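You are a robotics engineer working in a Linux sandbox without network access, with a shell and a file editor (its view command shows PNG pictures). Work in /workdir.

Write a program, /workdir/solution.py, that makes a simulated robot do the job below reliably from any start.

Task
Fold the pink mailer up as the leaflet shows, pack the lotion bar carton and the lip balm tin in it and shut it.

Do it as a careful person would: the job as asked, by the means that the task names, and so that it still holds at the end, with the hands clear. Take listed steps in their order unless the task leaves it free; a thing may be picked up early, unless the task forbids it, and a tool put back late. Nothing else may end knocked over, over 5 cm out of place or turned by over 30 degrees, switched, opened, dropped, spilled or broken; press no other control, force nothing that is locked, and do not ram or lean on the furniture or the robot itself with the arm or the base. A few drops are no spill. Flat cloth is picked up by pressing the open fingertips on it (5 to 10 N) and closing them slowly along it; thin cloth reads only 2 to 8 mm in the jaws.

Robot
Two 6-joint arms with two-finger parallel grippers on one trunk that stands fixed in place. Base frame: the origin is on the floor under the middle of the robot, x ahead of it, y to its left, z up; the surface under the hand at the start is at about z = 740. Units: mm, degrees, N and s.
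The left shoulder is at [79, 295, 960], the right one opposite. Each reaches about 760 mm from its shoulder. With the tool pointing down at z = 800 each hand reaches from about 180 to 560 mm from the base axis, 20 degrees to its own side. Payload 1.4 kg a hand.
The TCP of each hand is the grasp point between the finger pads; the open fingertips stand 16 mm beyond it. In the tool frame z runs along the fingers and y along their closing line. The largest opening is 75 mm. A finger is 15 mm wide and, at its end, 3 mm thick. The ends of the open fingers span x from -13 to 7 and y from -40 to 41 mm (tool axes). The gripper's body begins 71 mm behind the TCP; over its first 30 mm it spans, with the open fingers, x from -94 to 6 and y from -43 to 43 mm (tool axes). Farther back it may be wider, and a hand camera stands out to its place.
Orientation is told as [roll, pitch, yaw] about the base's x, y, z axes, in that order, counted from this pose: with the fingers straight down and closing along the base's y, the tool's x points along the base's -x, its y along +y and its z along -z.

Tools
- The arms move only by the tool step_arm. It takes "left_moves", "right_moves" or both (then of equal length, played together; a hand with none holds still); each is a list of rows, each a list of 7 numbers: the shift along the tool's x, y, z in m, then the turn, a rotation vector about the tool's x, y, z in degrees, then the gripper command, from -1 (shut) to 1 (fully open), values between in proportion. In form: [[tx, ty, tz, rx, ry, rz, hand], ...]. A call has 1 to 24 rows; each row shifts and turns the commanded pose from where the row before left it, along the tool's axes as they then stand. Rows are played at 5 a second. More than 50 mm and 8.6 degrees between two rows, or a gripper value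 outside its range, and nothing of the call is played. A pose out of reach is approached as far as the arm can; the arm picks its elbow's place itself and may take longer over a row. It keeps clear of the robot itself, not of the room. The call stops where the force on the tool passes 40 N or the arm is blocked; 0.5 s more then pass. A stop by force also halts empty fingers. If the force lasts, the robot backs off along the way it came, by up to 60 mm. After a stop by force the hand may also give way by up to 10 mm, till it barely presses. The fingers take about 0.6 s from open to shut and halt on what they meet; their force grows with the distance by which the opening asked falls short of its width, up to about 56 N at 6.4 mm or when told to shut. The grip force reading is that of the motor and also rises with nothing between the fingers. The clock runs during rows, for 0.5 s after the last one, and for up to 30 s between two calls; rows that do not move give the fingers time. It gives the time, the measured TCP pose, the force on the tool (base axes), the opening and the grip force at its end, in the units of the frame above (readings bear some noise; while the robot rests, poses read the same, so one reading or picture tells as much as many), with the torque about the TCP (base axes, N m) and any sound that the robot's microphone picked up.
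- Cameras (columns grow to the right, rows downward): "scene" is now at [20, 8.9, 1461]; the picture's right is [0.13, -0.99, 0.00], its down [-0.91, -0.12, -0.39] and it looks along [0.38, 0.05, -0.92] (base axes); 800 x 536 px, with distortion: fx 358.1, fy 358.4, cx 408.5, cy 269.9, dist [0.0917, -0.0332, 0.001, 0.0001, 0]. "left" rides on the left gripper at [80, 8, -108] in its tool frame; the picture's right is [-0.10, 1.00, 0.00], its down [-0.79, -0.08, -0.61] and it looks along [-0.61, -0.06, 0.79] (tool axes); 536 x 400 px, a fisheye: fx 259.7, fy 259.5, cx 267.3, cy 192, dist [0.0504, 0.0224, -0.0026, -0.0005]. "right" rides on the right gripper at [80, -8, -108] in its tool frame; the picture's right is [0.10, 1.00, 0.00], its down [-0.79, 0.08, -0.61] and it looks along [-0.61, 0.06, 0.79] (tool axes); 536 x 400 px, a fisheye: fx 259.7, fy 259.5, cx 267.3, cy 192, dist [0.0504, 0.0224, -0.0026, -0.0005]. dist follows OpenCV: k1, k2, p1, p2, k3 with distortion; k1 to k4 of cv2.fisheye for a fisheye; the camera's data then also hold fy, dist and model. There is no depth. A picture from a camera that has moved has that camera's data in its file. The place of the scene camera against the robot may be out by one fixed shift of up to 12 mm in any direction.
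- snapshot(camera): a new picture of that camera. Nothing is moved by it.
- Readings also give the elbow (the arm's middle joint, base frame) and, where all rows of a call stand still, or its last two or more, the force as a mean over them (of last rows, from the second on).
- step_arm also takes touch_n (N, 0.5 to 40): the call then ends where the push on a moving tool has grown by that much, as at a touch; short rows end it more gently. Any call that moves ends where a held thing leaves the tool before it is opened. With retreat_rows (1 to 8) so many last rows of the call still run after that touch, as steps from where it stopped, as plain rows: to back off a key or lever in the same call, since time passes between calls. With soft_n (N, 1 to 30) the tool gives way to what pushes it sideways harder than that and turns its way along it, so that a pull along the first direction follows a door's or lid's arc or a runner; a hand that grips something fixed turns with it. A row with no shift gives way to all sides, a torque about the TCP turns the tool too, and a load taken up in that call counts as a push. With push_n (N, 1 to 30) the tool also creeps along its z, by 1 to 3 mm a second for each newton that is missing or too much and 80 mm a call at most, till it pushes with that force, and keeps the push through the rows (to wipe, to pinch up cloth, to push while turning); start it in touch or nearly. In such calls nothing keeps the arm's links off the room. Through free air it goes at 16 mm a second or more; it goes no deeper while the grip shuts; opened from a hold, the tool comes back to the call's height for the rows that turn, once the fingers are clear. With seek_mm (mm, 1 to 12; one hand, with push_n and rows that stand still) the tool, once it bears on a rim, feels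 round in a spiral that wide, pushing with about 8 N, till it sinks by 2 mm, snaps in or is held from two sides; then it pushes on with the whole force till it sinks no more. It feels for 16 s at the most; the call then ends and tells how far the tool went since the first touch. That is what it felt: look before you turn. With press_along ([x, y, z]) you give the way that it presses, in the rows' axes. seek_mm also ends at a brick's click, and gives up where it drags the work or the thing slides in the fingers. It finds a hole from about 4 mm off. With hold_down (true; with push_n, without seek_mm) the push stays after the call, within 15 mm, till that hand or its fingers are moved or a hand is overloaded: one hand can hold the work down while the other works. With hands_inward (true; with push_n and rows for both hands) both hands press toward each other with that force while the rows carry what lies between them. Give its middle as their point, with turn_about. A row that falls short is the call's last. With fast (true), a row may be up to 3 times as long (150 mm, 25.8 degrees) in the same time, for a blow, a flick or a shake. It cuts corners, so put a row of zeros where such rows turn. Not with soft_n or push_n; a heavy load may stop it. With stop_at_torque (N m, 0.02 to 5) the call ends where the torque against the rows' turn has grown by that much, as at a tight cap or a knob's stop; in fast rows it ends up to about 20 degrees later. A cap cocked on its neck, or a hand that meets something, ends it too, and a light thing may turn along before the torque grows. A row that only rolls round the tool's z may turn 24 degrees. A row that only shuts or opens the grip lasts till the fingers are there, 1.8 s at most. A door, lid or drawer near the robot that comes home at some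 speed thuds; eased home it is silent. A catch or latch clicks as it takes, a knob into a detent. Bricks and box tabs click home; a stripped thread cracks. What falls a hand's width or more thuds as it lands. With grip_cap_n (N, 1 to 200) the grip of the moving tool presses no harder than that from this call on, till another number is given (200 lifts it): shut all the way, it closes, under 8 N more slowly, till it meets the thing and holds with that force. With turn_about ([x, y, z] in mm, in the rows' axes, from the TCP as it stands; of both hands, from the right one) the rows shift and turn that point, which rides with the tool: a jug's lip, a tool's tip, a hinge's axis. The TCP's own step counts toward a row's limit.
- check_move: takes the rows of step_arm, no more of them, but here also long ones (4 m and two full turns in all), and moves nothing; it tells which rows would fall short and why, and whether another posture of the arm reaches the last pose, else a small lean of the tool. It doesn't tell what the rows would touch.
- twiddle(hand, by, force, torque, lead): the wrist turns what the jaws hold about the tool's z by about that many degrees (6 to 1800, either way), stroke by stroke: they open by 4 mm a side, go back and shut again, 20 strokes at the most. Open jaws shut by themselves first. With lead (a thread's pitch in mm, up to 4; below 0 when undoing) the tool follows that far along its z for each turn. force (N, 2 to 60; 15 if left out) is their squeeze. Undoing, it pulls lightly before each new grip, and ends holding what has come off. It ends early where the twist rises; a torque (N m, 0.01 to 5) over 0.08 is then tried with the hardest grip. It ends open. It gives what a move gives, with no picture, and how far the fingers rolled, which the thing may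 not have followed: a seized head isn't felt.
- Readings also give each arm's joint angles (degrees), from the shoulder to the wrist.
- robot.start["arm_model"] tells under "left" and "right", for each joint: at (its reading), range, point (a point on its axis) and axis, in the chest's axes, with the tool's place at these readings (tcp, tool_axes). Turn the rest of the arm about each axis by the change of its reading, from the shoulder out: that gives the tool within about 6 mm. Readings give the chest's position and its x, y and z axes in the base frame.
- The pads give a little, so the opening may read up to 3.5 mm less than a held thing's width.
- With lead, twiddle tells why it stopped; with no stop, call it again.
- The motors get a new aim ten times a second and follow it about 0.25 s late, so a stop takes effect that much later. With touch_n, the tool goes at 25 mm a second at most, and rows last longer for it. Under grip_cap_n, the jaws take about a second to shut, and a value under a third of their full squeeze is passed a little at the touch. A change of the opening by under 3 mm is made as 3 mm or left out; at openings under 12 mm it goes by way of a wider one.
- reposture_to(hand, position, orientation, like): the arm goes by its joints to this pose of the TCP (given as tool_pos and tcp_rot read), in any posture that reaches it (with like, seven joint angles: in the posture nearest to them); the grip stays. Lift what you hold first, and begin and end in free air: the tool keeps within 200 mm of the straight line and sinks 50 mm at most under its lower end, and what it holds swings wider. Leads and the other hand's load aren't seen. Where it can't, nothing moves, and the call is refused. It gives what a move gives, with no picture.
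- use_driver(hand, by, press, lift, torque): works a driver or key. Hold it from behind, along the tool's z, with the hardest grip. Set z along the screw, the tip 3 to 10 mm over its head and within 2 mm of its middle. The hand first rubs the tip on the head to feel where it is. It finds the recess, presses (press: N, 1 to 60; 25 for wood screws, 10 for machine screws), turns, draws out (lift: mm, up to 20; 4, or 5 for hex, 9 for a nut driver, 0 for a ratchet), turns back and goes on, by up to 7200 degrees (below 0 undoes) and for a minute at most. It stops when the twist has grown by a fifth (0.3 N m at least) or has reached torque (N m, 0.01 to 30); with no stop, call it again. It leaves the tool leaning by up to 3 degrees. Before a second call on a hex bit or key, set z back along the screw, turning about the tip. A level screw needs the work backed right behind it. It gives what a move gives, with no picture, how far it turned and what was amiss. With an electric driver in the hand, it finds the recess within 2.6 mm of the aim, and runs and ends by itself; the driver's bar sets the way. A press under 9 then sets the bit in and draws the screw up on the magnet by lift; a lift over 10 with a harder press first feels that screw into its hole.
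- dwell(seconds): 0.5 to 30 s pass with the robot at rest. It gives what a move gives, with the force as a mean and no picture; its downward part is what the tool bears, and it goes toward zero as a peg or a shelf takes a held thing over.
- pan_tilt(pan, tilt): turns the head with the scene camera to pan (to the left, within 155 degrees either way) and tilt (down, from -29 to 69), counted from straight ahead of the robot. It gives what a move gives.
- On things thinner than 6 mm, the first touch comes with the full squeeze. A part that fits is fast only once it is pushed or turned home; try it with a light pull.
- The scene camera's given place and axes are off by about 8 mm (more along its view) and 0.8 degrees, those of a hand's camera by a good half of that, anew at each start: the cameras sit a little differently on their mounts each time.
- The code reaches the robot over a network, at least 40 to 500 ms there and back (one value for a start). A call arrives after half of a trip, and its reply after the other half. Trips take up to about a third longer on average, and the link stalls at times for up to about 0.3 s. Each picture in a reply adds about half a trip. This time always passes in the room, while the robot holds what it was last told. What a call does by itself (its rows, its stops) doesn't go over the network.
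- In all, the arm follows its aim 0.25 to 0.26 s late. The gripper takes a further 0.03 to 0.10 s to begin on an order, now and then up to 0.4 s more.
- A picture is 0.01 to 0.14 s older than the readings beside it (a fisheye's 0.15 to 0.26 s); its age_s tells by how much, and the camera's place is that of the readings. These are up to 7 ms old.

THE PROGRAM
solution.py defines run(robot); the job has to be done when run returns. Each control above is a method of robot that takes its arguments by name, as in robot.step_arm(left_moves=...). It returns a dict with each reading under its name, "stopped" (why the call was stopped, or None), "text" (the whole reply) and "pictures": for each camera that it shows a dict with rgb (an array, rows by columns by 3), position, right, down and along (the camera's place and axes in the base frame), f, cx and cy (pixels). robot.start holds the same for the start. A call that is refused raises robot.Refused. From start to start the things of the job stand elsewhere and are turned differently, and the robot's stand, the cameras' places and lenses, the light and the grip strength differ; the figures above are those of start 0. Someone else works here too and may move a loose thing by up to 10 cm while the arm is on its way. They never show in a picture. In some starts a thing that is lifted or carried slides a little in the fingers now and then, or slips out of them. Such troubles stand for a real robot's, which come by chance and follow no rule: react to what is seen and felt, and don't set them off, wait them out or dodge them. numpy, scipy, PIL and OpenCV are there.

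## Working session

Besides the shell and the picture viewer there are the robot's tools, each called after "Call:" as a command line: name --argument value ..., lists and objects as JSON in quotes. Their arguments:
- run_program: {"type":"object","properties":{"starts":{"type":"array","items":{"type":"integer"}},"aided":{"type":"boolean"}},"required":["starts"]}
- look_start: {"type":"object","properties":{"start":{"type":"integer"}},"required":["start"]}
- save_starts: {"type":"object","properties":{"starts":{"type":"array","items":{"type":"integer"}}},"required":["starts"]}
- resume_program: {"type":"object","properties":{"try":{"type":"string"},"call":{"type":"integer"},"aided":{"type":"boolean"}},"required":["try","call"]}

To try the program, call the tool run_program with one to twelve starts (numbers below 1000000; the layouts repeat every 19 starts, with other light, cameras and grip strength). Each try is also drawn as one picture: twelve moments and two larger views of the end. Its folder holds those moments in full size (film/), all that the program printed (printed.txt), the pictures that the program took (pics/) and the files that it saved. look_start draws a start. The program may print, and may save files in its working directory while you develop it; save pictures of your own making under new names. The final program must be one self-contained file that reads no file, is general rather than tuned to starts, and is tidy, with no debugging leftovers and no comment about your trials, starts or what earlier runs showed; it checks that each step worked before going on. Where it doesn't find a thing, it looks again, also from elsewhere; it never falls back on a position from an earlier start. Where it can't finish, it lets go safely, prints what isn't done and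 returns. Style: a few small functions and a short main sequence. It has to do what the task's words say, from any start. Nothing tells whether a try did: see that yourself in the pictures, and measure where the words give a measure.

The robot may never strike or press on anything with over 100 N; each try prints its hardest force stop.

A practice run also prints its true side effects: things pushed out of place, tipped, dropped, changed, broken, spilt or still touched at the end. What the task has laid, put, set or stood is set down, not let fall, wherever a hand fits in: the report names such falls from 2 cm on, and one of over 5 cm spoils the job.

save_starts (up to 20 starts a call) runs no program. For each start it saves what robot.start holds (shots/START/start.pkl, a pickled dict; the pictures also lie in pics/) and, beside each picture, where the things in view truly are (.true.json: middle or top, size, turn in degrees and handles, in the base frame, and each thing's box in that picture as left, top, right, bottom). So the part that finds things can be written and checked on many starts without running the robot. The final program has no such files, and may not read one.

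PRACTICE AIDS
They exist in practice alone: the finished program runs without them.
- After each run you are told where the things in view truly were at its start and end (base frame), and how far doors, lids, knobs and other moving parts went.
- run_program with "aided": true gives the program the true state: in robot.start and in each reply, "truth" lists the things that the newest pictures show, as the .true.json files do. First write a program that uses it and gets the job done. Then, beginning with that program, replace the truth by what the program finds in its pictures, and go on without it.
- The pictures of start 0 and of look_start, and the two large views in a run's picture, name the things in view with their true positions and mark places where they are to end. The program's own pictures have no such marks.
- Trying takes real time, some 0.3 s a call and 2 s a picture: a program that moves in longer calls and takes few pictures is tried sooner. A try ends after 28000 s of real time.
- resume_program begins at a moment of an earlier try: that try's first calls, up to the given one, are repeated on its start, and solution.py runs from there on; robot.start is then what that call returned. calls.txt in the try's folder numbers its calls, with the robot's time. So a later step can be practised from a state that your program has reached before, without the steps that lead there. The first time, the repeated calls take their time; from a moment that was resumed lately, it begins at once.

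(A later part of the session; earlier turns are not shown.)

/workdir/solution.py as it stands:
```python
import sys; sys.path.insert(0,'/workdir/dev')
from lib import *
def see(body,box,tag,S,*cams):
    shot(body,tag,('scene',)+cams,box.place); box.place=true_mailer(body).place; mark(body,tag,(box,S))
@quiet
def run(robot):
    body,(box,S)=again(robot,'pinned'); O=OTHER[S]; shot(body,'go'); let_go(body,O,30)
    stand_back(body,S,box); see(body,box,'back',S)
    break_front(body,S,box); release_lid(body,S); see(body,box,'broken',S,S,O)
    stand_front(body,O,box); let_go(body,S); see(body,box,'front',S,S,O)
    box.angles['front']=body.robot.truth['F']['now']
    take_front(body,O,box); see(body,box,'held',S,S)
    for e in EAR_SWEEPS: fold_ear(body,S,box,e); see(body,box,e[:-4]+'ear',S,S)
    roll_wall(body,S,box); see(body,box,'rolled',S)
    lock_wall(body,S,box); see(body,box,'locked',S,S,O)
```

```bash
cd /workdir; wc src/*.py dev/*.py solution.py; cat src/a_geom.py src/b_arm.py
```

```text
   98   471  2921 src/a_geom.py
  207  1202 10076 src/b_arm.py
   61   451  3266 src/c2_box.py
  152   957  7239 src/c_view.py
   83   510  4108 src/d_cal.py
   44   281  2114 src/e_fold.py
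  151  1011  7376 src/f_walls.py
   93   744  5183 src/g_sides.py
   34   137  1825 dev/bot0.py
   30    78  1948 dev/cal0.py
   27    68  1877 dev/exp_crease.py
   19    59  1250 dev/fr0.py
   66   156  3082 dev/kin.py
  119   455  6556 dev/lib.py
  116   397  7262 dev/preview.py
   14    69   925 dev/sheet.py
   24    64  1245 dev/tips0.py
   39    94  2135 dev/vis0.py
   15    40   806 solution.py
 1392  7244 71194 total
import re

import cv2
import numpy as np
from scipy.ndimage import map_coordinates
from scipy.optimize import least_squares
from scipy.spatial.transform import Rotation

inv, norm = np.linalg.inv, np.linalg.norm

# ---------------------------------------------------------------- geometry (mm, degrees)

TABLE = 740.0
SIDE = {"left": 1, "right": -1}
OTHER = {"left": "right", "right": "left"}
DOWN = np.diag([-1.0, 1.0, -1.0])
TIP = np.array([2.0, 0.0, 16.0])  # middle of the fingers' ends in the tool frame
LIMITS = np.array([[-148, 173], [-88, 118], [2, 175], [-88, 88], [2, 178], [-118, 118.0]])


def rot(x=0.0, y=0.0, z=0.0):
    """Matrix of a rotation vector."""
    return cv2.Rodrigues(np.radians([float(x), float(y), float(z)]))[0]


def rotvec(R):
    return Rotation.from_matrix(R[:3, :3]).as_rotvec(degrees=True)


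def pose(p=(0, 0, 0), R=np.eye(3)):
    T = np.eye(4)
    T[:3, :3], T[:3, 3] = R, p
    return T


def twist(x):
    return pose(x[:3], rot(*x[3:6]))


def apply(T, points):
    return np.asarray(points, float) @ T[:3, :3].T + T[:3, 3]


def between(A, B, t):
    turn = rot(*(t * rotvec(inv(A) @ B)))
    return pose(A[:3, 3] * (1 - t) + B[:3, 3] * t, A[:3, :3] @ turn)


def unit(v):
    return v / (norm(v, axis=-1, keepdims=True) + 1e-12)


def sin(a):
    return np.sin(np.radians(a))


def cos(a):
    return np.cos(np.radians(a))


def atan2(y, x):
    return np.degrees(np.arctan2(y, x))


def forward(side, q):
    """TCP pose of the ideal arm."""
    s = SIDE[side]
    yaw = rot(z=-s * q[0])
    pitch = rot(y=q[1] + q[2] + q[3] - 180)
    wrist = (rot(y=q[1]) @ [0, 0, 264] + rot(y=q[1] + q[2] - 90) @ [245, 0, 60]
             + pitch @ [0, 0, -74] + [20, 0, 0])
    R = yaw @ pitch @ rot(x=s * (q[4] - 90)) @ rot(z=s * q[5]) @ DOWN
    return pose([60, 300 * s, 960] + yaw @ wrist + R @ [44, 0, 166.3], R)


def inverse(side, T):
    """Joint angles of the ideal arm; NaN where the pose is too far away."""
    s = SIDE[side]
    wrist = apply(T, [-44, 0, -166.3]) - [60, 300 * s, 960]
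    yaw = atan2(wrist[1], wrist[0])
    R = rot(z=-yaw) @ T[:3, :3] @ DOWN
    pitch, roll = atan2(R[0, 2], R[2, 2]), atan2(-R[1, 2], np.hypot(R[1, 0], R[1, 1]))
    x, _, z = rot(z=-yaw) @ wrist - [20, 0, 0] - rot(y=pitch) @ [0, 0, -74]
    fore = np.hypot(245, 60)
    c = (x * x + z * z - 264 ** 2 - fore ** 2) / (2 * 264 * fore)
    if abs(c) > 1:
        return np.full(6, np.nan)
    bend = np.degrees(np.arccos(c))
    q2 = atan2(x, z) - atan2(fore * sin(bend), 264 + fore * c)
    q3 = bend + atan2(60, 245)
    return np.array([-s * yaw, q2, q3, pitch + 180 - q2 - q3, 90 + s * roll, s * atan2(R[1, 0], R[1, 1])])


def weight_torque(q):
    """Rough torque (N m) that the arm's own weight puts on each joint."""
    wrist = -1.2 * sin(q[1] + q[2] + q[3] - 180)
    elbow = 4.9 * sin(q[1] + q[2] - 13.8) + wrist
    return np.array([0, 8.3 * sin(q[1]) + elbow, elbow, wrist, 0, 0])


# ---------------------------------------------------------------- arms

class Failed(Exception):
    """A step could not be done."""


class Arm:
    """One arm: what it was told, what it reads, and how its true pose differs from that."""

    STIFFNESS = np.radians([80, 80, 80, 10, 10, 10])  # N m per degree
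    # errors: 4 joint offsets, 6 of the base, 6 of the camera's mount, 3 of flex, 2 of backlash, 1 of roll
    USUAL = np.r_[np.zeros(16), 0.05, 0.0, 0.4, 0.18, 0.05, 0]
    SPREAD = np.r_[1, 1, 4, 4, 10, 10, 8, 1, 1, 2, 4, 4, 4, 0.5, 0.5, 0.5, 0.04, 0.05, 0.3, 0.1, 0.05, 3]

    def __init__(self, side, start):
        self.side = side
        self.errors = self.USUAL.copy()
        self.drag = np.ones(6)    # friction of each joint, against the usual
        self.droop = np.zeros(6)  # where each joint rests, against its command
        self.way = np.zeros(6)    # the way each joint last went, -1 to 1
        self.force = np.zeros(6)
        self.opening = 75.0
        self.read(start)
        self.sent = self.reading
        self.mount = inv(self.reading) @ camera_pose(start["pictures"][side])
        self.goal = self.where()

    def read(self, reply):
        R = Rotation.from_euler("xyz", reply[self.side + "_tcp_rot"], degrees=True).as_matrix()
        self.reading = pose(reply[self.side + "_tool_pos"], R @ DOWN)
        self.q = inverse(self.side, self.reading)
        self.width = reply[self.side + "_grip_width"]

    def base(self, errors):
        foot = pose([60, 300 * SIDE[self.side], 960])
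        return foot @ twist(errors[4:10]) @ inv(foot)

    @staticmethod
    def joint_error(errors, q, way):
        return (np.r_[0, errors[:4], 0] + np.r_[0, errors[16:19], 0, 0] * weight_torque(q)
                - np.r_[errors[19:21], 0, 0, 0, 0] * way + np.r_[0, 0, 0, 0, 0, errors[21]])

    def true_tool(self, q, way, errors):
        return self.base(errors) @ forward(self.side, q + self.joint_error(errors, q, way))

    def loaded_way(self):
        return np.tanh(5 * (inverse(self.side, self.sent) - self.q))

    def where(self):
        """True pose of the fingers' ends."""
        lag = inverse(self.side, self.sent) + self.droop - self.q
        friction = self.drag * self.usual_friction(self.q)
        flex = 0.085 * (lag - np.clip(lag, -friction, friction))
        return self.true_tool(self.q - flex, self.loaded_way(), self.errors) @ pose(TIP)

    def camera(self):
        return self.where() @ pose(-TIP) @ self.mount @ twist(self.errors[10:16])

    def joints_for(self, tip):
        """Readings at which the fingers' ends are truly at this pose, backlash aside."""
        q = inverse(self.side, inv(self.base(self.errors)) @ tip @ pose(-TIP))
        return q - self.joint_error(self.errors, q, np.zeros(6))

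    def ease(self, tip):
        """How far the joints are from their ends at this pose."""
        q = self.joints_for(tip)
        return np.nan_to_num(np.r_[q - LIMITS[:, 0], LIMITS[:, 1] - q, q[2] - 18].min(), nan=-90)

    def lag(self):
        """From where the fingers' ends are to where they should be."""
        return (self.goal - self.where())[:3, 3]

    @staticmethod
    def usual_friction(q):
        return np.array([0.27, 0.15, 0.25, 0.55, 0.7, 0.52]) + [0, 0.125, 0.13, 0.35, 0, 0] * abs(weight_torque(q))

    def give(self, q, force):
        """Joint offsets that make the soft joints press with this force and torque at the fingers' ends."""
        if not np.any(force):
            return np.zeros(6)
        here = forward(self.side, q) @ pose(TIP)
        moved = [forward(self.side, q + d) @ pose(TIP) for d in np.eye(6) * 0.1]
        levers = np.array([np.r_[(T - here)[:3, 3], np.radians(rotvec(T @ inv(here)))] for T in moved])
        return levers @ force / np.radians(100) / self.STIFFNESS

    def row(self, tip, force, opening, trim=0):
        """The row that takes the fingers' ends to a true pose, friction allowed for."""
        q = self.joints_for(tip)
        if self.ease(tip) < 0:
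            raise Failed("a pose is out of the %s arm's reach" % self.side)
        self.way = np.clip(self.way + (q - self.joints_for(self.goal)) / 0.12, -1, 1)
        lead = 0.92 * self.drag * self.usual_friction(q) + np.r_[self.errors[19:21], 0, 0, 0, 0]
        aim = q + lead * self.way - self.droop + self.give(q, force) + trim
        self.goal, self.force, self.opening = tip, force, opening
        return forward(self.side, np.clip(aim, LIMITS[:, 0] + 0.5, LIMITS[:, 1] - 0.5))


class Body:
    """Both arms and the cameras."""

    def __init__(self, robot):
        self.robot = robot
        self.arms = {side: Arm(side, robot.start) for side in SIDE}
        self.head = np.eye(4)  # error of the scene camera's given pose
        self.sounds = ""

    def __getitem__(self, side):
        return self.arms[side]

    def take(self, reply):
        for arm in self.arms.values():
            arm.read(reply)
        self.reply = reply
        self.sounds += " ".join(line for line in reply["text"].splitlines() if "click" in line)

    def reposture(self, side, tool):
        """Go to a TCP pose by the joints; afterwards the commanded pose is known exactly."""
        angles = Rotation.from_matrix(tool[:3, :3] @ DOWN).as_euler("xyz", degrees=True)
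        self.take(self.robot.reposture_to(hand=side, position=tool[:3, 3].tolist(), orientation=angles.tolist()))
        arm = self[side]
        arm.sent, arm.force = tool, np.zeros(6)
        arm.way, arm.goal = arm.loaded_way(), arm.where()

    def play(self, aims):
        """Send commanded poses: a list of {side: (pose, opening)}."""
        while aims:
            rows, owners = {side: [] for side in aims[0]}, []
            while len(owners) < 24 and sum(owners) < len(aims):
                aim = aims[sum(owners)]
                steps = {side: inv(self[side].sent) @ T for side, (T, _) in aim.items()}
                parts = 1 + int(max(max(norm(D[:3, 3]) / 48, norm(rotvec(D)) / 8.3) for D in steps.values()))
                for side, whole in steps.items():
                    D = between(np.eye(4), whole, 1 / parts)
                    rows[side].append(np.r_[D[:3, 3] / 1000, rotvec(D), min(aim[side][1] / 37.5 - 1, 1)].tolist())
                    self[side].sent = self[side].sent @ D
                owners.append(parts == 1)
            self.take(self.robot.step_arm(**{side + "_moves": r for side, r in rows.items()}))
            stop = self.reply["stopped"] or ("a row fell short" if "short" in self.reply["text"] else None)
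            if stop:
                log("  STOP", stop)  # DEV
                for side in rows:
                    self[side].sent = self[side].reading
                if "left the tool" not in stop:
                    raise Failed("a move ended early: %s" % stop)
                owners = owners[:int(re.search(r"row (\d+)", stop)[1])]
            aims = aims[sum(owners):]

    def move(self, speed=25, rest=1, **paths):
        """Lead the hands through their lists of waypoints together, at so many mm a row."""
        paths = {side: p if isinstance(p, list) else [p] for side, p in paths.items()}
        aims = []
        for k in range(max(map(len, paths.values()))):
            legs = {}
            for side, path in paths.items():
                arm, to = self[side], path[min(k, len(path) - 1)]
                legs[side] = Way(arm.goal, arm.opening, arm.force), to
            count = int(np.ceil(max(a.rows_to(b, speed) for a, b in legs.values())))
            for t in np.arange(1, count + 1) / count:
                points = {side: a.toward(b, t) for side, (a, b) in legs.items()}
                aims.append({side: (self[side].row(p.tip, p.force, p.opening), p.opening) for side, p in points.items()})
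        self.play(aims + aims[-1:] * rest)

    def cap_grip(self, side, force):
        """Set the most force that a hand squeezes with."""
        still = [0, 0, 0, 0, 0, 0, min(self[side].opening / 37.5 - 1, 1)]
        self.take(self.robot.step_arm(**{side + "_moves": [still]}, grip_cap_n=force))

    def settle(self, *sides, within=0.7, tries=4):
        """Work off what friction leaves between the goal and the readings (in free air)."""
        trims = {side: np.zeros(6) for side in sides}
        for _ in range(tries):
            aim = {}
            for side in sides:
                arm = self[side]
                if norm((arm.where() - arm.goal)[:3, 3]) > within:
                    miss = arm.joints_for(arm.goal) - arm.joints_for(arm.where())
                    off = abs(miss) > [0.05, 0.05, 0.06, 0.1, 0.12, 0.3]
                    back = off & (miss * arm.way <= 0)
                    trims[side] = np.where(back, 0, trims[side] + off * (abs(arm.way) == 1) * np.clip(miss, -1, 1))
                    arm.way = np.where(off, np.sign(miss), arm.way)
                    aim[side] = arm.row(arm.goal, arm.force, arm.opening, trims[side]), arm.opening
            if not aim:
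                return
            self.play([aim] * 2)

    def look(self, camera):
        data = self.robot.snapshot(camera=camera)["pictures"][camera]
        return View(data, camera_pose(data) @ self.head if camera == "scene" else self[camera].camera())


class Way:
    """A waypoint: true pose of the fingers' ends, their opening, and the force (N, then N mm) that they press with."""

    def __init__(self, tip, opening=None, force=(0, 0, 0)):
        self.tip, self.opening, self.force = tip, opening, np.r_[force, np.zeros(6 - len(force))]

    def rows_to(self, other, speed):
        D = inv(self.tip) @ other.tip
        gap = 0 if other.opening is None else abs(other.opening - self.opening)
        return max(1, norm(D[:3, 3]) / speed, norm(rotvec(D)) / min(7, 1 + speed / 2),
                   norm((other.force - self.force)[:3]) / 3, gap / 25)

    def toward(self, other, t):
        opening = self.opening if other.opening is None else self.opening + t * (other.opening - self.opening)
        return Way(between(self.tip, other.tip, t), opening, self.force + t * (other.force - self.force))
```

```bash
cd /workdir; cat src/c2_box.py src/e_fold.py src/f_walls.py src/g_sides.py
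```

```text
# ---------------------------------------------------------------- the mailer

def both_halves(half):
    return half + [(x, -y) for x, y in half[::-1]]


# The flat blank: x runs from the front wall to the lid, y to the left, from the middle of the base.
# For each panel: the one it hangs on, a point of the crease, and its outline.
PANELS = {
    "base": (None, (0, 0), both_halves([(51.6, 88.4), (-51.6, 88.4)])),
    "front": ("base", (-51.6, 0), both_halves([(-51.6, 85), (-112, 85), (-112, 11), (-104, 8), (-101, 2)])),
    "back": ("base", (51.6, 0), both_halves([(112.7, 85), (51.6, 85)])),
    "lid": ("back", (112.7, 0), both_halves([(212, 77), (112.7, 77)])),
    "tuck": ("lid", (212, 0), both_halves([(268, 53), (265.3, 63), (258, 70.3), (248, 73), (212, 73)]))}
for name, parent, crease, outline in [
        ("front ear", "front", 85, [(-55, 85), (-60, 133.5), (-94.5, 133.5), (-109, 109), (-111, 85)]),
        ("back ear", "back", 85, [(111, 85), (109, 109), (94.5, 133.5), (60, 133.5), (55, 85)]),
        ("outer", "base", 88.4, [(53.5, 88.4), (53.5, 149.3), (-53.5, 149.3), (-53.5, 88.4)]),
        ("top", "%s outer", 149.3, [(50, 149.3), (49.5, 156.2), (-49.5, 156.2), (-50, 149.3)]),
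        ("inner", "%s top", 156.2, [(49.5, 156.2), (46.5, 215.5), (-46.5, 215.5), (-49.5, 156.2)]),
        ("wing", "lid", 77, [(207, 77), (186.5, 130.5), (157, 130.5), (138, 116.5), (118.5, 92), (114, 77)])]:
    for side, s in SIDE.items():
        PANELS[side + " " + name] = parent.replace("%s", side), (0, s * crease), [(x, s * y) for x, y in outline][::s]


def mirrored(side, T):
    """A pose that is given for the left hand, for either hand."""
    flip = np.diag([1, SIDE[side], 1, 1])
    return flip @ T @ flip


class Mailer:
    """Where the mailer's base lies and how far each crease is folded."""

    def __init__(self, place, angles=None):
        self.place, self.angles = place, dict(angles or dict.fromkeys(PANELS, 0.0))

    def bent(self, angles, place=None):
        return Mailer(self.place if place is None else place, {**self.angles, **angles})

    def frame(self, panel):
        """Takes a panel's points from the middle plane of the flat blank into the room."""
        parent, crease, _ = PANELS[panel]
        if parent is None:
            return self.place @ pose([0, 0, 1.5])
        point = np.r_[crease, 0]
        turn = rot(*self.angles[panel] * unit(np.cross(point, [0, 0, 1])))
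        return self.frame(parent) @ pose(point - turn @ point, turn)

    def way(self, side, panel, point, R, opening=None, force=(0, 0, 0)):
        """A waypoint against a panel, given as for the left hand; the force is in the base's axes."""
        push = self.place[:3, :3] @ (np.array(force) * [1, SIDE[side], 1])
        return Way(self.frame(panel) @ mirrored(side, pose(point, R)), opening, push)

    def touch(self, side, panel, point, R, opening, force=(0, 0, 0)):
        """Like way, but the hand's axes are in those of the base, and the point is for one finger's end."""
        way = self.way(side, "base", -R[:, 1] * (opening / 2 + 1.5 * np.sign(opening)), R, abs(opening), force)
        way.tip[:3, 3] += apply(self.frame(panel), np.array(point) * [1, SIDE[side], 1]) - self.frame("base")[:3, 3]
        return way


# ---------------------------------------------------------------- folding

def hold(body, side, box, point, R, opening=60, force=26):
    """Press the mailer's base on the table with both fingertips."""
    x, y = point
    body.move(**{side: [box.way(side, "base", (x, y, z), R, opening) for z in (75, 10)]}, speed=30, rest=0)
    body.move(**{side: [box.way(side, "base", (x, y, 2), R, opening, (0, 0, -f)) for f in (0, force)]}, speed=4)


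def let_go(body, side, rise=80):
    arm = body[side]
    body.move(**{side: [Way(arm.goal), Way(pose([0, 0, rise]) @ arm.goal)]}, rest=0)


def sweep(body, side, box, panel, table, step=15):
    """Push a panel round its crease with a fingertip. The table's rows give, as for the left hand:
    the crease's angle, the most force, the fingertip's place on the panel, the hand's axes, the opening."""
    arm = body[side]
    angles = [row[0] for row in table]
    crease = np.r_[PANELS[panel][1], 0]

    def at(angle, push):
        k = min(np.searchsorted(angles, angle, "right"), len(table) - 1)
        a, b = (box.bent({panel: angle}).touch(side, panel, *row[2:]) for row in table[k - 1:k + 1])
        way = a.toward(b, (angle - angles[k - 1]) / (angles[k] - angles[k - 1]))
        most = np.interp(angle, angles, [row[1] for row in table])
        way.force[:3] = box.bent({panel: angle}).frame(panel)[:3, 2] * min(push, most)
        way.box = box.bent({panel: angle})  # DEV
        return way

    angle, push = angles[0], 0.0
    for _ in range(int((angles[-1] - angles[0]) / step) + 8):
        aim = min(angle + step, angles[-1])
        body.move(**{side: at(aim, push)}, speed=6)
        frame = box.bent({panel: aim}).frame(panel)
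        lag = frame[:3, 2] @ (arm.goal - arm.where())[:3, 3]
        radius = (np.array(table[-1][2]) * [1, SIDE[side], 0] - crease) @ unit(crease)
        angle, push = max(angles[0], aim - atan2(lag, radius)), max(0, norm(arm.force) + 0.2 * lag)
        tell(body, "  sweep %d %d f %.1f" % (aim, angle, norm(arm.force)), frame, side)  # DEV
        if angle > angles[-1] - 3:
            return True
    return False


def ahead(tilt, lean):
    """Axes of a left hand that closes along y: leaning ahead, and tilted with the fingertips inward."""
    return rot(x=-tilt) @ hand(0, lean)


def inward(pitch, lean):
    """Axes of a left hand that closes along x: leaning inward, and pitched with the fingertips to the front."""
    return rot(y=pitch) @ hand(-90, lean)


def lift_lid(body, side, box, press=8):
    """Take the flat lid up by pressing a pad on the wing's far edge, so that the back crease gives."""
    arm, out = body[side], rot(z=21)

    def at(gap, z, back=0, press=0, lift=0):
        point = np.array([200, 95, z]) + gap * out[:, 0]
        force = rot(y=-back) @ out @ [-press, 0, lift]
        return box.bent({"back": back}).touch(side, "lid", point, out @ inward(6 - back / 3, lean), 50, force)
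    for lean in (25, 30, 35, 40):
        if arm.ease(at(12, 45).tip) > 15:
            break
    body.move(**{side: [at(12, 45), at(9, 8)]})
    body.settle(side)
    body.move(**{side: [at(9, 0), at(9, 0, lift=-4)]}, speed=3)
    z = -arm.lag()[2]
    body.move(**{side: [at(9, z, lift=-3), at(0, z, 0, 2, -3), at(0, z, 0, press, -2)]}, speed=3)
    tell(body, "in %d" % lean, box.place, side)  # DEV
    body.move(**{side: [at(0, z, back, press, 1.5) for back in (5, 10, 15, 20)]}, speed=8, rest=0)
    tell(body, "up20", box.place, side)  # DEV
    body.move(**{side: [at(0, z, back, 0.8 * press, 1) for back in (30, 40, 48)]}, speed=10)
    tell(body, "up42", box.place, side)  # DEV
    body.move(**{side: [at(0, z, 32, 3), at(0, z, 22), at(12, z, 22), at(12, 30, 22)]}, speed=15, rest=0)
    tell(body, "off", box.place, side)  # DEV
    box.angles["back"] = 12


def lid_way(box, back, lid=0, place=None, force=(0, 0, 0)):
    """The waypoint of the hand that grips the lid."""
    way = Way(box.bent({"back": back, "lid": lid}, place).frame("lid") @ box.grip, 0, force)
    way.box = box.bent({"back": back, "lid": lid}, place)  # DEV
    return way


def take_lid(body, side, box):
    """Get a finger under the side of the raised tuck flap, stand the lid up and grip it."""
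    def at(back, point, R, push=0):
        return box.bent({"back": back}).touch(side, "lid", point, R, 55, rot(y=-back) @ [0, 0, push])
    for lean in (10, 20, 30, 35):
        if body[side].ease(at(15, (236, 92, 20), ahead(35, lean)).tip) > 15:
            break
    body.move(**{side: [at(15, (236, 92, 20), ahead(35, lean)), at(0, (236, 88, 5), ahead(48, lean))]})
    body.settle(side, within=2)
    body.move(**{side: at(0, (238, 58, 5), ahead(52, lean))}, speed=10, rest=0)
    tell(body, "under %d" % lean, box.place, side)  # DEV
    path = [at(back, (x, y, z), rot(y=-back) @ ahead(tilt, turn), 1.5) for back, x, y, z, tilt, turn in (
        (18, 237, 55, -12, 58, lean - 10), (35, 232, 52, -12, 68, lean - 28), (50, 222, 50, -10, 76, -22),
        (66, 202, 50, -7, 83, -32), (82, 180, 52, -4, 88, -38))]
    body.move(**{side: path}, speed=14, rest=0)
    tell(body, "raised", box.place, side)  # DEV
    box.grip = mirrored(side, pose([182, 50, 0], ahead(90, -38)))
    body.move(**{side: lid_way(box, 78, 8)}, speed=6, rest=3)
    x, y, z = (inv(box.frame("base")) @ body[side].where())[:3, 3]
    box.grip[:2, 3] = 51.6 + np.hypot(x - 51.6, z), y
    tell(body, "gripped", box.place, side)  # DEV


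def carry(body, side, box, place):
    """Slide the mailer over the table by its lid."""
    beside = pose([0, place[1, 3] - box.place[1, 3], 0]) @ box.place
    stops = [beside] + [between(beside, place, t) for t in (0.33, 0.67, 1)]
    body.move(**{side: [lid_way(box, 75, 10, stop) for stop in stops]}, speed=12)
    box.place = place
    tell(body, "carried", box.place, side)  # DEV


def pin_front(body, side, box):
    hold(body, side, box, (-72, 40), inward(-22, 28), 0, 22)


def unpin(body, side):
    let_go(body, side, 35)
    body.move(**{side: Way(pose([0, 170 * SIDE[side], 40]) @ body[side].goal)}, speed=35, rest=0)


def break_front(body, side, box):
    """While the other hand pins the front wall, lift the base by the lid, so that the front crease gives."""
    def at(angle, lift):
        crease = pose([-51.6, 0, 1.5])
        place = box.place @ crease @ pose(R=rot(y=-angle)) @ inv(crease)
        return lid_way(box, 90 - angle / 5, -17 - angle / 8, place, (0, 0, lift))
    pin_front(body, OTHER[side], box)
    body.move(**{side: [at(angle, 2) for angle in (5, 15, 25, 35, 50, 65)]}, speed=10)
    tell(body, "F65", box.place, side)  # DEV
    body.move(**{side: [at(angle, 0) for angle in (50, 35, 25)]}, speed=15, rest=0)
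    unpin(body, OTHER[side])
    body.move(**{side: [at(12, 0), lid_way(box, 95, -17)]}, speed=12)
    box.angles["front"] = 27
    tell(body, "down", box.place, side)  # DEV


def stand_back(body, side, box, goal=149):
    """Bend the back wall far over by the gripped lid, so that it stays upright; the other hand pins the mailer."""
    def at(back, lid, force, torque):
        wall, way = box.bent({"back": back}).frame("back"), lid_way(box, back, lid)
        force = box.place[:3, :3] @ [force[0], 0, force[1]]
        lever = apply(wall, [112.7, box.grip[1, 3], 0]) - way.tip[:3, 3]
        way.force = np.r_[force, np.cross(lever, force) + torque * wall[:3, 1]]
        return way
    pin_front(body, OTHER[side], box)
    body.move(**{side: [at(90, -3, (-4, 0), 100), at(105, -14, (-6.5, -2), 200), at(120, -30, (-6, -4), 200),
                        at(132, -42, (-5, -6), 200)]}, speed=6)
    tell(body, "B132", box.place, side)  # DEV
    body.move(**{side: at(134, -30, (0, -6), 0)})
    unpin(body, OTHER[side])
    tell(body, "alone", box.place, side)  # DEV
    for push in (14, 16, 18):
        body.move(**{side: at(goal - 3, -15, (0, -push), -120)}, speed=6)
        height = apply(inv(box.frame("base")) @ body[side].where() @ inv(box.grip), [112.7, box.grip[1, 3], 0])[2]
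        back = 180 - np.degrees(np.arcsin(height / 61.1))
        tell(body, "  back %d f %.1f" % (back, push), box.place, side)  # DEV
        if back > goal - 1.5:
            break
    tell(body, "B146", box.place, side)  # DEV
    body.move(**{side: [at(135, -20, (0, -3), 0)] + [lid_way(box, back, -18) for back in (120, 105, 90)]}, speed=8)
    box.angles.update(back=86, lid=-15)
    tell(body, "B87", box.place, side)  # DEV


def release_lid(body, side):
    goal = body[side].goal
    body.move(**{side: [Way(goal, 40), Way(pose([0, 100 * SIDE[side], 10]) @ goal)]}, speed=15, rest=0)


FRONT_SWEEP = [(angle, 6 if angle < 140 else 12, (x, -55, -3), inward(pitch, 38), 0)
               for angle, x, pitch in ((18, -108, -30), (45, -100, -30), (100, -96, -25), (135, -96, -25), (146, -96, -25))]


def stand_front(body, side, box):
    """Bend the front wall far over, so that it stays upright."""
    hold(body, OTHER[side], box, (0, 160), inward(0, 32), 60, 23)
    R = FRONT_SWEEP[0][3]
    body.move(**{side: [box.way(side, "base", (x, -55, z), R, 0) for x, z in ((-125, 60), (-118, 12))]}, rest=0)
    tell(body, "before F", box.place, side)  # DEV
    sweep(body, side, box, "front", FRONT_SWEEP)
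    tell(body, "F146", box.place, side)  # DEV
    back = [box.bent({"front": a}).touch(side, "front", *FRONT_SWEEP[-1][2:]) for a in (120, 95, 70)]
    body.move(**{side: back + [Way(pose([-10, 0, 70]) @ back[-1].tip)]}, rest=0)
    box.angles["front"] = 85
    tell(body, "F free", box.place, side)  # DEV


def front_way(side, box, front=87, up=28, opening=0, press=0, place=None):
    """The waypoint of a hand that holds the front wall from above."""
    R = rot(y=-90) @ inward(0, 26)
    return box.bent({"front": front}, place).way(side, "front", (-51.6 - up, 58, 0), R, opening, (0, 0, -press))


def take_front(body, side, box):
    front = box.angles["front"]
    body.move(**{side: front_way(side, box, front, 95, 40)})
    body.move(**{side: front_way(side, box, front, 28, 40)}, speed=15)
    body.settle(side, within=1)
    body.move(**{side: front_way(side, box, front)}, rest=3)
    body.move(**{side: [front_way(side, box, front, press=14), front_way(side, box, press=14)]}, speed=4)
    box.angles["front"] = 87
    tell(body, "F held", box.place, side)  # DEV


EAR_SWEEPS = {
    "front ear": [(-25, 4, (-68, 125, -3), inward(-30, 35), 0), (35, 4, (-68, 125, -3), inward(-25, 40), 0),
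                  (60, 3, (-70, 123, -5), inward(-15, 42), 0), (100, 3, (-72, 121, -6), inward(0, 42), 0),
                  (160, 4, (-72, 121, -6), inward(12, 40), 0)],
    "back ear": [(-32, 4, (80, 125, -3), inward(-28, 42), 0), (35, 4, (74, 125, -3), inward(-14, 42), 0),
                 (60, 3, (70, 123, -5), inward(-5, 42), 0), (100, 3, (72, 121, -6), inward(-5, 42), 0),
                 (160, 4, (72, 121, -6), inward(-14, 40), 0)]}


def fold_ear(body, side, box, ear):
    """Turn an ear far into the box, so that it stays in line with the side."""
    panel, table = side + " " + ear, EAR_SWEEPS[ear]
    start = box.bent({panel: table[0][0]}).touch(side, panel, *table[0][2:])
    body.move(**{side: [Way(pose([0, 45 * SIDE[side], z]) @ start.tip, 0) for z in (45, 15)] + [start]}, rest=0)
    tell(body, ear + " start", box.place, side)  # DEV
    sweep(body, side, box, panel, table, 25)
    tell(body, ear, box.place, side)  # DEV
    back = [box.bent({panel: angle}).touch(side, panel, *table[3][2:]) for angle in (125, 95, 70)]
    body.move(**{side: back + [Way(pose([0, 30 * SIDE[side], 45]) @ back[-1].tip)]}, speed=15, rest=0)
    box.angles[panel] = 84


def roll_wall(body, side, box):
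    """Raise a side wall and roll its inner half over the ears."""
    other = OTHER[side]

    def at(angles, r, z, tilt, opening, push=0):
        bent = box.bent({side + " " + name: angle for name, angle in zip(("outer", "top", "inner"), angles)})
        way = bent.touch(side, side + " inner", (-4, 156.2 + r, z), ahead(tilt, 20), opening)
        way.force[:3] = push * bent.frame(side + " inner")[:3, 2]
        return way
    lifted = pose([0, 0, 32]) @ box.place @ pose(R=rot(x=3 * SIDE[side], y=-6))
    body.move(**{other: [front_way(other, box), front_way(other, box, place=lifted)]}, speed=10)
    tell(body, "lifted", box.place, other)  # DEV
    body.move(**{side: [at((0, 0, 0), 78, 85, 40, 0), at((0, 0, 0), 78, 30, 52, 0), at((0, 0, 0), 44, 20, 55, 0)]}, rest=0)
    tell(body, "under", box.place, side)  # DEV
    body.move(**{other: [front_way(other, box), front_way(other, box, press=14)]}, speed=8)
    tell(body, "lowered", box.place, side, other)  # DEV
    for stage in ROLL:
        body.move(**{side: [at(angles, r, -2, tilt, -opening, push) for angles, r, tilt, opening, push in stage]}, speed=5, rest=2)
        tell(body, "roll %s" % (stage[-1],), box.place, side)  # DEV
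    box.angles.update({side + " outer": 88, side + " top": 80, side + " inner": 50})


# Angles of the three creases, the inner finger's distance from the last one, the hand's tilt and opening, the push.
ROLL = [[((15, 5, 3), 45, 55, 0, 1), ((30, 5, 3), 44, 52, 0, 1), ((50, 8, 3), 42, 45, 0, 1)],
        [((70, 12, 3), 40, 35, 25, 0.3), ((90, 15, 5), 40, 20, 55, 1), ((90, 35, 10), 35, 10, 55, 2), ((90, 55, 10), 25, 0, 50, 1.5)],
        [((90, 75, 8), 18, 0, 40, 2), ((90, 90, 8), 16, 0, 36, 3), ((90, 90, 15), 16, 0, 34, 5)],
        [((90, 90, 25), 17, 0, 32, 6), ((90, 90, 45), 20, 0, 29, 5), ((90, 90, 65), 27, 0, 22, 3)]]


def lock_wall(body, side, box):
    """Pinch the rolled wall lightly and press it down with the palm till its tab clicks into the base."""
    def at(x, z, lean, opening, press=0):
        return box.way(side, "base", (x, 85, z), hand(0, lean), opening, (0, 0, -press))
    body.move(**{side: [at(4, 36, 28, 36), at(24, 21, 47, 36)]}, speed=6)
    tell(body, "low", box.place, side)  # DEV
    body.cap_grip(side, 4)
    for opening in (24, 16, 12.5, 9.4):
        body.move(**{side: at(24, 20, 47, opening)}, rest=2)
        tell(body, "pinch %d" % opening, box.place, side)  # DEV
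    body.sounds = ""
    for press in (0, 3, 6, 9):
        body.move(**{side: at(25, 10, 47, 9.4, press)}, speed=3)
        tell(body, "drag %d" % press, box.place, side)  # DEV
    for press in (5, 8, 11, 14):
        if body.sounds:
            break
        body.move(**{side: at(25, 11, 47, 18, press)}, speed=3, rest=2)
        tell(body, "press %d" % press, box.place, side)  # DEV
    body.cap_grip(side, 200)
    body.move(**{side: [at(25, 14, 47, 18), at(25, 20, 45, 40), at(0, 85, 30, 40)]}, speed=15, rest=0)
    box.angles.update({side + " outer": 90, side + " top": 86, side + " inner": 94})
    tell(body, "locked", box.place, side)  # DEV
```

```bash
cd /workdir; cat src/c_view.py src/d_cal.py; cat solution.py
```

```text
# ---------------------------------------------------------------- pictures

def camera_pose(data):
    axes = np.array([data["right"], data["down"], data["along"]]).T
    return pose(data["position"], Rotation.from_matrix(axes).as_matrix())


class View:
    """A picture with its lens and the pose of its camera."""

    def __init__(self, data, camera):
        self.data, self.camera = data, camera
        self.rgb = cv2.GaussianBlur(np.asarray(data["rgb"], np.float32), (0, 0), 0.8)
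        self.pink = (self.rgb[..., 0] - self.rgb[..., 1]) / (self.rgb[..., 0] + 25)
        self.light = self.rgb.max(-1)

    def project(self, points, camera=None):
        x, y, z = np.moveaxis(apply(inv(self.camera if camera is None else camera), points), -1, 0)
        k = self.data["dist"]
        if self.data["model"] == "fisheye":
            r = np.hypot(x, y) + 1e-9
            t = np.arctan2(r, z)
            s = t * np.polyval([k[3], k[2], k[1], k[0], 1], np.minimum(t * t, 2.6)) / r
            a, b = x * s, y * s
        else:
            x, y = x / z, y / z
            r2 = x * x + y * y
            s = np.polyval([k[4], k[1], k[0], 1], np.minimum(r2, 2.5))
            a = x * s + 2 * k[2] * x * y + k[3] * (r2 + 2 * x * x)
            b = y * s + 2 * k[3] * x * y + k[2] * (r2 + 2 * y * y)
        return np.stack([self.data["f"] * a + self.data["cx"], self.data["fy"] * b + self.data["cy"]], -1)


def sample(image, pixels):
    return map_coordinates(image, [pixels[..., 1], pixels[..., 0]], order=1, cval=np.nan)


# Half of the flat blank's outline. x runs from the front wall to the lid, y to the left.
OUTLINE = [
    [(268, 0), (268, 53), (266.5, 60.7), (262.1, 67.1), (255.7, 71.5), (248, 73), (214, 73)],
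    [(206.5, 79), (186.5, 130.5), (157, 130.5), (147, 124), (138, 116.5), (126.5, 104), (118.5, 92), (115, 82)],
    [(111, 87), (109, 109), (94.5, 133.5), (60, 133.5)], [(53.5, 137), (53.5, 148)],
    [(49.5, 152), (46.5, 215.5), (12, 215.5)], [(-12, 215.5), (-46.5, 215.5), (-49.5, 152)],
    [(-53.5, 148), (-53.5, 137)], [(-60, 133.5), (-94.5, 133.5), (-109, 109), (-111, 87)],
    [(-112, 84), (-112, 13)]]


def outline_points():
    """Points along the flat blank's edge and their outward normals."""
    points, normals = [], []
    for line in map(np.array, OUTLINE):
        for a, b in zip(line, line[1:]):
            count, along = max(1, int(norm(b - a) / 5)), unit(b - a)
            for t in (np.arange(count) + 0.5) / count:
                for s in (1, -1):
                    points.append([*(a + t * (b - a)) * [1, s], 2.5])
                    normals.append([along[1], -s * along[0], 0])
    return np.array(points), np.array(normals)


def outline_edges(view, blank, reach):
    """Where the picture shows the flat blank's edge: model points, their pixels, the edge's normals there."""
    points, normals = outline_points()
    at, out, along = (view.project(apply(blank, points + d)) for d in (0, normals, np.cross([0, 0, 1], normals)))
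    across = unit((along - at)[:, ::-1] * [1, -1])
    across *= np.sign((across * (out - at)).sum(1))[:, None]
    steps = np.arange(-reach - 3, reach + 3.1, 0.5)
    lines = at[:, None] + across[:, None] * steps[:, None]
    pink, light = sample(view.pink, lines), np.nan_to_num(sample(view.light, lines))
    clear = np.minimum(light[:, :-12], light[:, 12:]) > 0.4 * np.percentile(light, 85)
    drop = np.nan_to_num((pink[:, 3:-9] - pink[:, 9:-3]) * clear)
    near = abs(np.arange(drop.shape[1]) - drop.argmax(1)[:, None]) < 6
    weights = np.maximum(drop - 0.5 * drop.max(1)[:, None], 0) * near
    shift = weights @ steps[6:-6] / (weights.sum(1) + 1e-9)
    seen = drop.max(1) > 0.035
    return apply(blank, points[seen]), (at + across * shift[:, None])[seen], across[seen]


def edge_misses(view, edges, camera):
    points, pixels, across = edges
    return ((view.project(points, camera) - pixels) * across).sum(1)


def lock_on_blank(view, blank, reaches=(40, 25, 15, 8, 4, 3)):
    """Correct the view's camera pose by the flat blank's outline; gives the edges, or None if they don't fit."""
    for reach in reaches:
        edges = outline_edges(view, blank, reach)
        fit = least_squares(lambda x: np.r_[edge_misses(view, edges, view.camera @ twist(x)), 0.05 * x],
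                            np.zeros(6), loss="cauchy", f_scale=reach / 5)
        view.camera = view.camera @ twist(fit.x)
    return edges if (abs(fit.fun[:-6]) < 0.7).sum() > max(50, 0.6 * len(edges[0])) else None


def top_view(view, height, x=(130, 800), y=(-560, 560), step=2.0):
    """The picture as a map of the level plane at this height, and the place of each of its cells."""
    grid = np.stack(np.meshgrid(np.arange(*x, step), np.arange(*y, step), [height], indexing="ij"), -1)[:, :, 0]
    pixels = view.project(grid).astype(np.float32)
    return cv2.remap(view.rgb, pixels[..., 0], pixels[..., 1], cv2.INTER_LINEAR), grid


def find_blank(view):
    """Pose of the flat blank in a scene picture, or None."""
    image, grid = top_view(view, TABLE + 3, x=(-120, 900), y=(-600, 600), step=4.0)
    pink = np.clip((image[..., 0] - image[..., 1]) / (image[..., 0] + 25), 0, 0.25)
    half = np.concatenate(OUTLINE)
    shape = np.r_[half, half[::-1] * [1, -1]]
    best = 0.5, None
    for yaw in range(-180, 180, 3):
        stencil = np.zeros((141, 141), np.float32)
        corners = shape @ rot(z=yaw)[:2, :2].T / 4 + 70
        cv2.fillPoly(stencil, [np.round(corners[:, ::-1] * 16).astype(np.int32)], 1, shift=4)
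        _, score, _, (col, row) = cv2.minMaxLoc(cv2.matchTemplate(pink, stencil, cv2.TM_CCOEFF_NORMED))
        if score > best[0]:
            best = score, pose([*grid[row + 70, col + 70, :2], TABLE], rot(z=yaw))
    blank = best[1]
    if blank is None:
        return None
    for reach in (8, 4, 3):
        points, pixels, across = outline_edges(view, blank, reach)
        local = apply(inv(blank), points)
        fit = least_squares(lambda x: edge_misses(view, (apply(blank @ slide(x), local), pixels, across), None),
                            np.zeros(3), loss="cauchy", f_scale=reach / 3)
        blank = blank @ slide(fit.x)
    return blank


def slide(x):
    """A shift and a turn on the table."""
    return pose([x[0], x[1], 0], rot(z=x[2]))


FINGER_ENDS = np.array([[6.5, -38.4, 16], [6.5, 38.4, 16]])


def finger_end_pixels(views, mount):
    """Where a hand's camera shows the ends of its open fingers."""
    image = np.percentile([v.rgb[..., 0] for v in views], 70, axis=0)
    found = []
    for end in FINGER_ENDS:
        at, behind = views[0].project([end, end - [4, 0, 20]], mount)
        along = unit(at - behind)
        across = along[::-1] * [-1, 1]
        a, b = np.meshgrid(np.arange(-45, 35, 0.25), np.arange(-35, 35, 0.25), indexing="ij")
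        patch = sample(image, at + a[..., None] * along + b[..., None] * across)
        dark = patch < np.percentile(patch, [2, 65]).mean()
        labels = cv2.connectedComponents(dark.astype(np.uint8))[1]
        finger = labels == np.bincount(labels[0][dark[0]]).argmax()
        top = a[finger & (finger.sum(1) >= 8)[:, None]].max()
        found.append(at + top * along + b[finger & (a > top - 5)].mean() * across)
    return np.array(found)


# ---------------------------------------------------------------- getting ready

def parked(side):
    return pose([300, 400 * SIDE[side], 930], DOWN)


def hand(heading=0.0, lean=0.0, roll=0.0):
    """Tool axes: the fingers lean from straight down toward the heading and are rolled about themselves."""
    return rot(z=heading) @ rot(y=-lean) @ rot(z=roll) @ DOWN


def locate_blank(body):
    """Find the flat blank with the scene camera, and correct that camera by it."""
    for pan, tilt in ((0, 62), (0, 50), (20, 60), (-20, 60)):
        body.take(body.robot.pan_tilt(pan=pan, tilt=tilt))
        view = body.look("scene")
        blank = find_blank(view)
        given = view.camera
        if blank is not None and lock_on_blank(view, blank, (6, 4, 3)):
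            body.head = body.head @ inv(given) @ view.camera
            return blank
    raise Failed("the flat mailer was not found")


# Poses that take the left hand through its working postures: fingertips' place and height, heading, lean, roll.
SURVEY = [((420, 160, 130), -40, 10, 0), ((440, 180, 70), -80, 35, -10), ((400, 140, 60), -90, 40, 60),
          ((470, 90, 70), -90, 25, 85), ((430, 100, 110), -50, 0, 50), ((450, 0, 70), 20, 20, -30),
          ((400, -40, 90), -45, 25, -25), ((360, 10, 60), -60, 0, -50), ((350, 70, 70), -20, 30, -65),
          ((410, 50, 120), -75, 15, 0), ((480, 120, 60), -30, 20, 20), ((420, 90, 60), -130, 20, 80)]


def survey(body, side):
    """Pictures from a hand's camera, each with the arm's joint angles and the way that they went."""
    arm, shots, rests = body[side], [], []
    for (x, y, z), *axes in SURVEY:
        body.move(**{side: Way(mirrored(side, pose([x, y, TABLE + z], hand(*axes))), 75)}, speed=35, rest=3)
        rests.append((arm.q - inverse(side, arm.sent), arm.way * arm.usual_friction(arm.q), abs(arm.way) == 1))
        shots.append((body.look(side), arm.q, arm.loaded_way()))
    body.move(**{side: Way(parked(side))}, speed=40, rest=0)
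    lag, friction, valid = map(np.array, zip(*rests))
    for j in range(6):
        def misses(x):
            return np.r_[((x[0] - x[1] * friction[:, j] - lag[:, j]) * valid[:, j]), 0.5 * x[0], 0.3 * (x[1] - 1)]
        arm.droop[j], arm.drag[j] = least_squares(misses, [0, 1], loss="soft_l1", f_scale=0.15).x
    return shots


def calibrate(arm, shots, blank):
    """Learn an arm's errors from its camera's views of the flat blank."""
    ends = finger_end_pixels([view for view, _, _ in shots], arm.mount)
    for reaches in ((40, 25, 15, 8, 4, 3), (12, 6, 4, 3)):
        good = []
        for view, q, way in shots:
            view.camera = arm.true_tool(q, way, arm.errors) @ arm.mount @ twist(arm.errors[10:16])
            edges = lock_on_blank(view, blank, reaches)
            if edges:
                good.append((view, [part[abs(edge_misses(view, edges, None)) < 1] for part in edges], q, way))
        while len(good) >= 4:
            errors, misfits = fit_errors(arm, good, ends)
            log(arm.side, np.round(misfits * 100).astype(int))  # DEV
            if misfits.max() < 1.2:
                arm.errors = errors
                break
            good.pop(misfits.argmax())
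    if len(good) < 6:
        raise Failed("the %s hand's camera did not see the mailer well enough" % arm.side)
    log(arm.side, arm.errors, arm.droop, arm.drag)  # DEV
    arm.goal = arm.where()


def fit_errors(arm, shots, ends):
    """The errors that fit the views best, and by how many pixels each view is then off."""
    def view_misses(errors):
        mount = arm.mount @ twist(errors[10:16])
        return [edge_misses(view, edges, arm.true_tool(q, way, errors) @ mount) for view, edges, q, way in shots]

    def misses(errors):
        fingers = shots[0][0].project(FINGER_ENDS, arm.mount @ twist(errors[10:16])) - ends
        return np.r_[0.35 * np.concatenate(view_misses(errors)), (errors - arm.USUAL) / arm.SPREAD, 3 * fingers.ravel()]
    errors = least_squares(misses, arm.errors, x_scale=arm.SPREAD, max_nfev=12).x
    return errors, np.array([np.median(abs(part)) for part in view_misses(errors)])
import sys; sys.path.insert(0,'/workdir/dev')
from lib import *
def see(body,box,tag,S,*cams):
    shot(body,tag,('scene',)+cams,box.place); box.place=true_mailer(body).place; mark(body,tag,(box,S))
@quiet
def run(robot):
    body,(box,S)=again(robot,'pinned'); O=OTHER[S]; shot(body,'go'); let_go(body,O,30)
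    stand_back(body,S,box); see(body,box,'back',S)
    break_front(body,S,box); release_lid(body,S); see(body,box,'broken',S,S,O)
    stand_front(body,O,box); let_go(body,S); see(body,box,'front',S,S,O)
    box.angles['front']=body.robot.truth['F']['now']
    take_front(body,O,box); see(body,box,'held',S,S)
    for e in EAR_SWEEPS: fold_ear(body,S,box,e); see(body,box,e[:-4]+'ear',S,S)
    roll_wall(body,S,box); see(body,box,'rolled',S)
    lock_wall(body,S,box); see(body,box,'locked',S,S,O)
```

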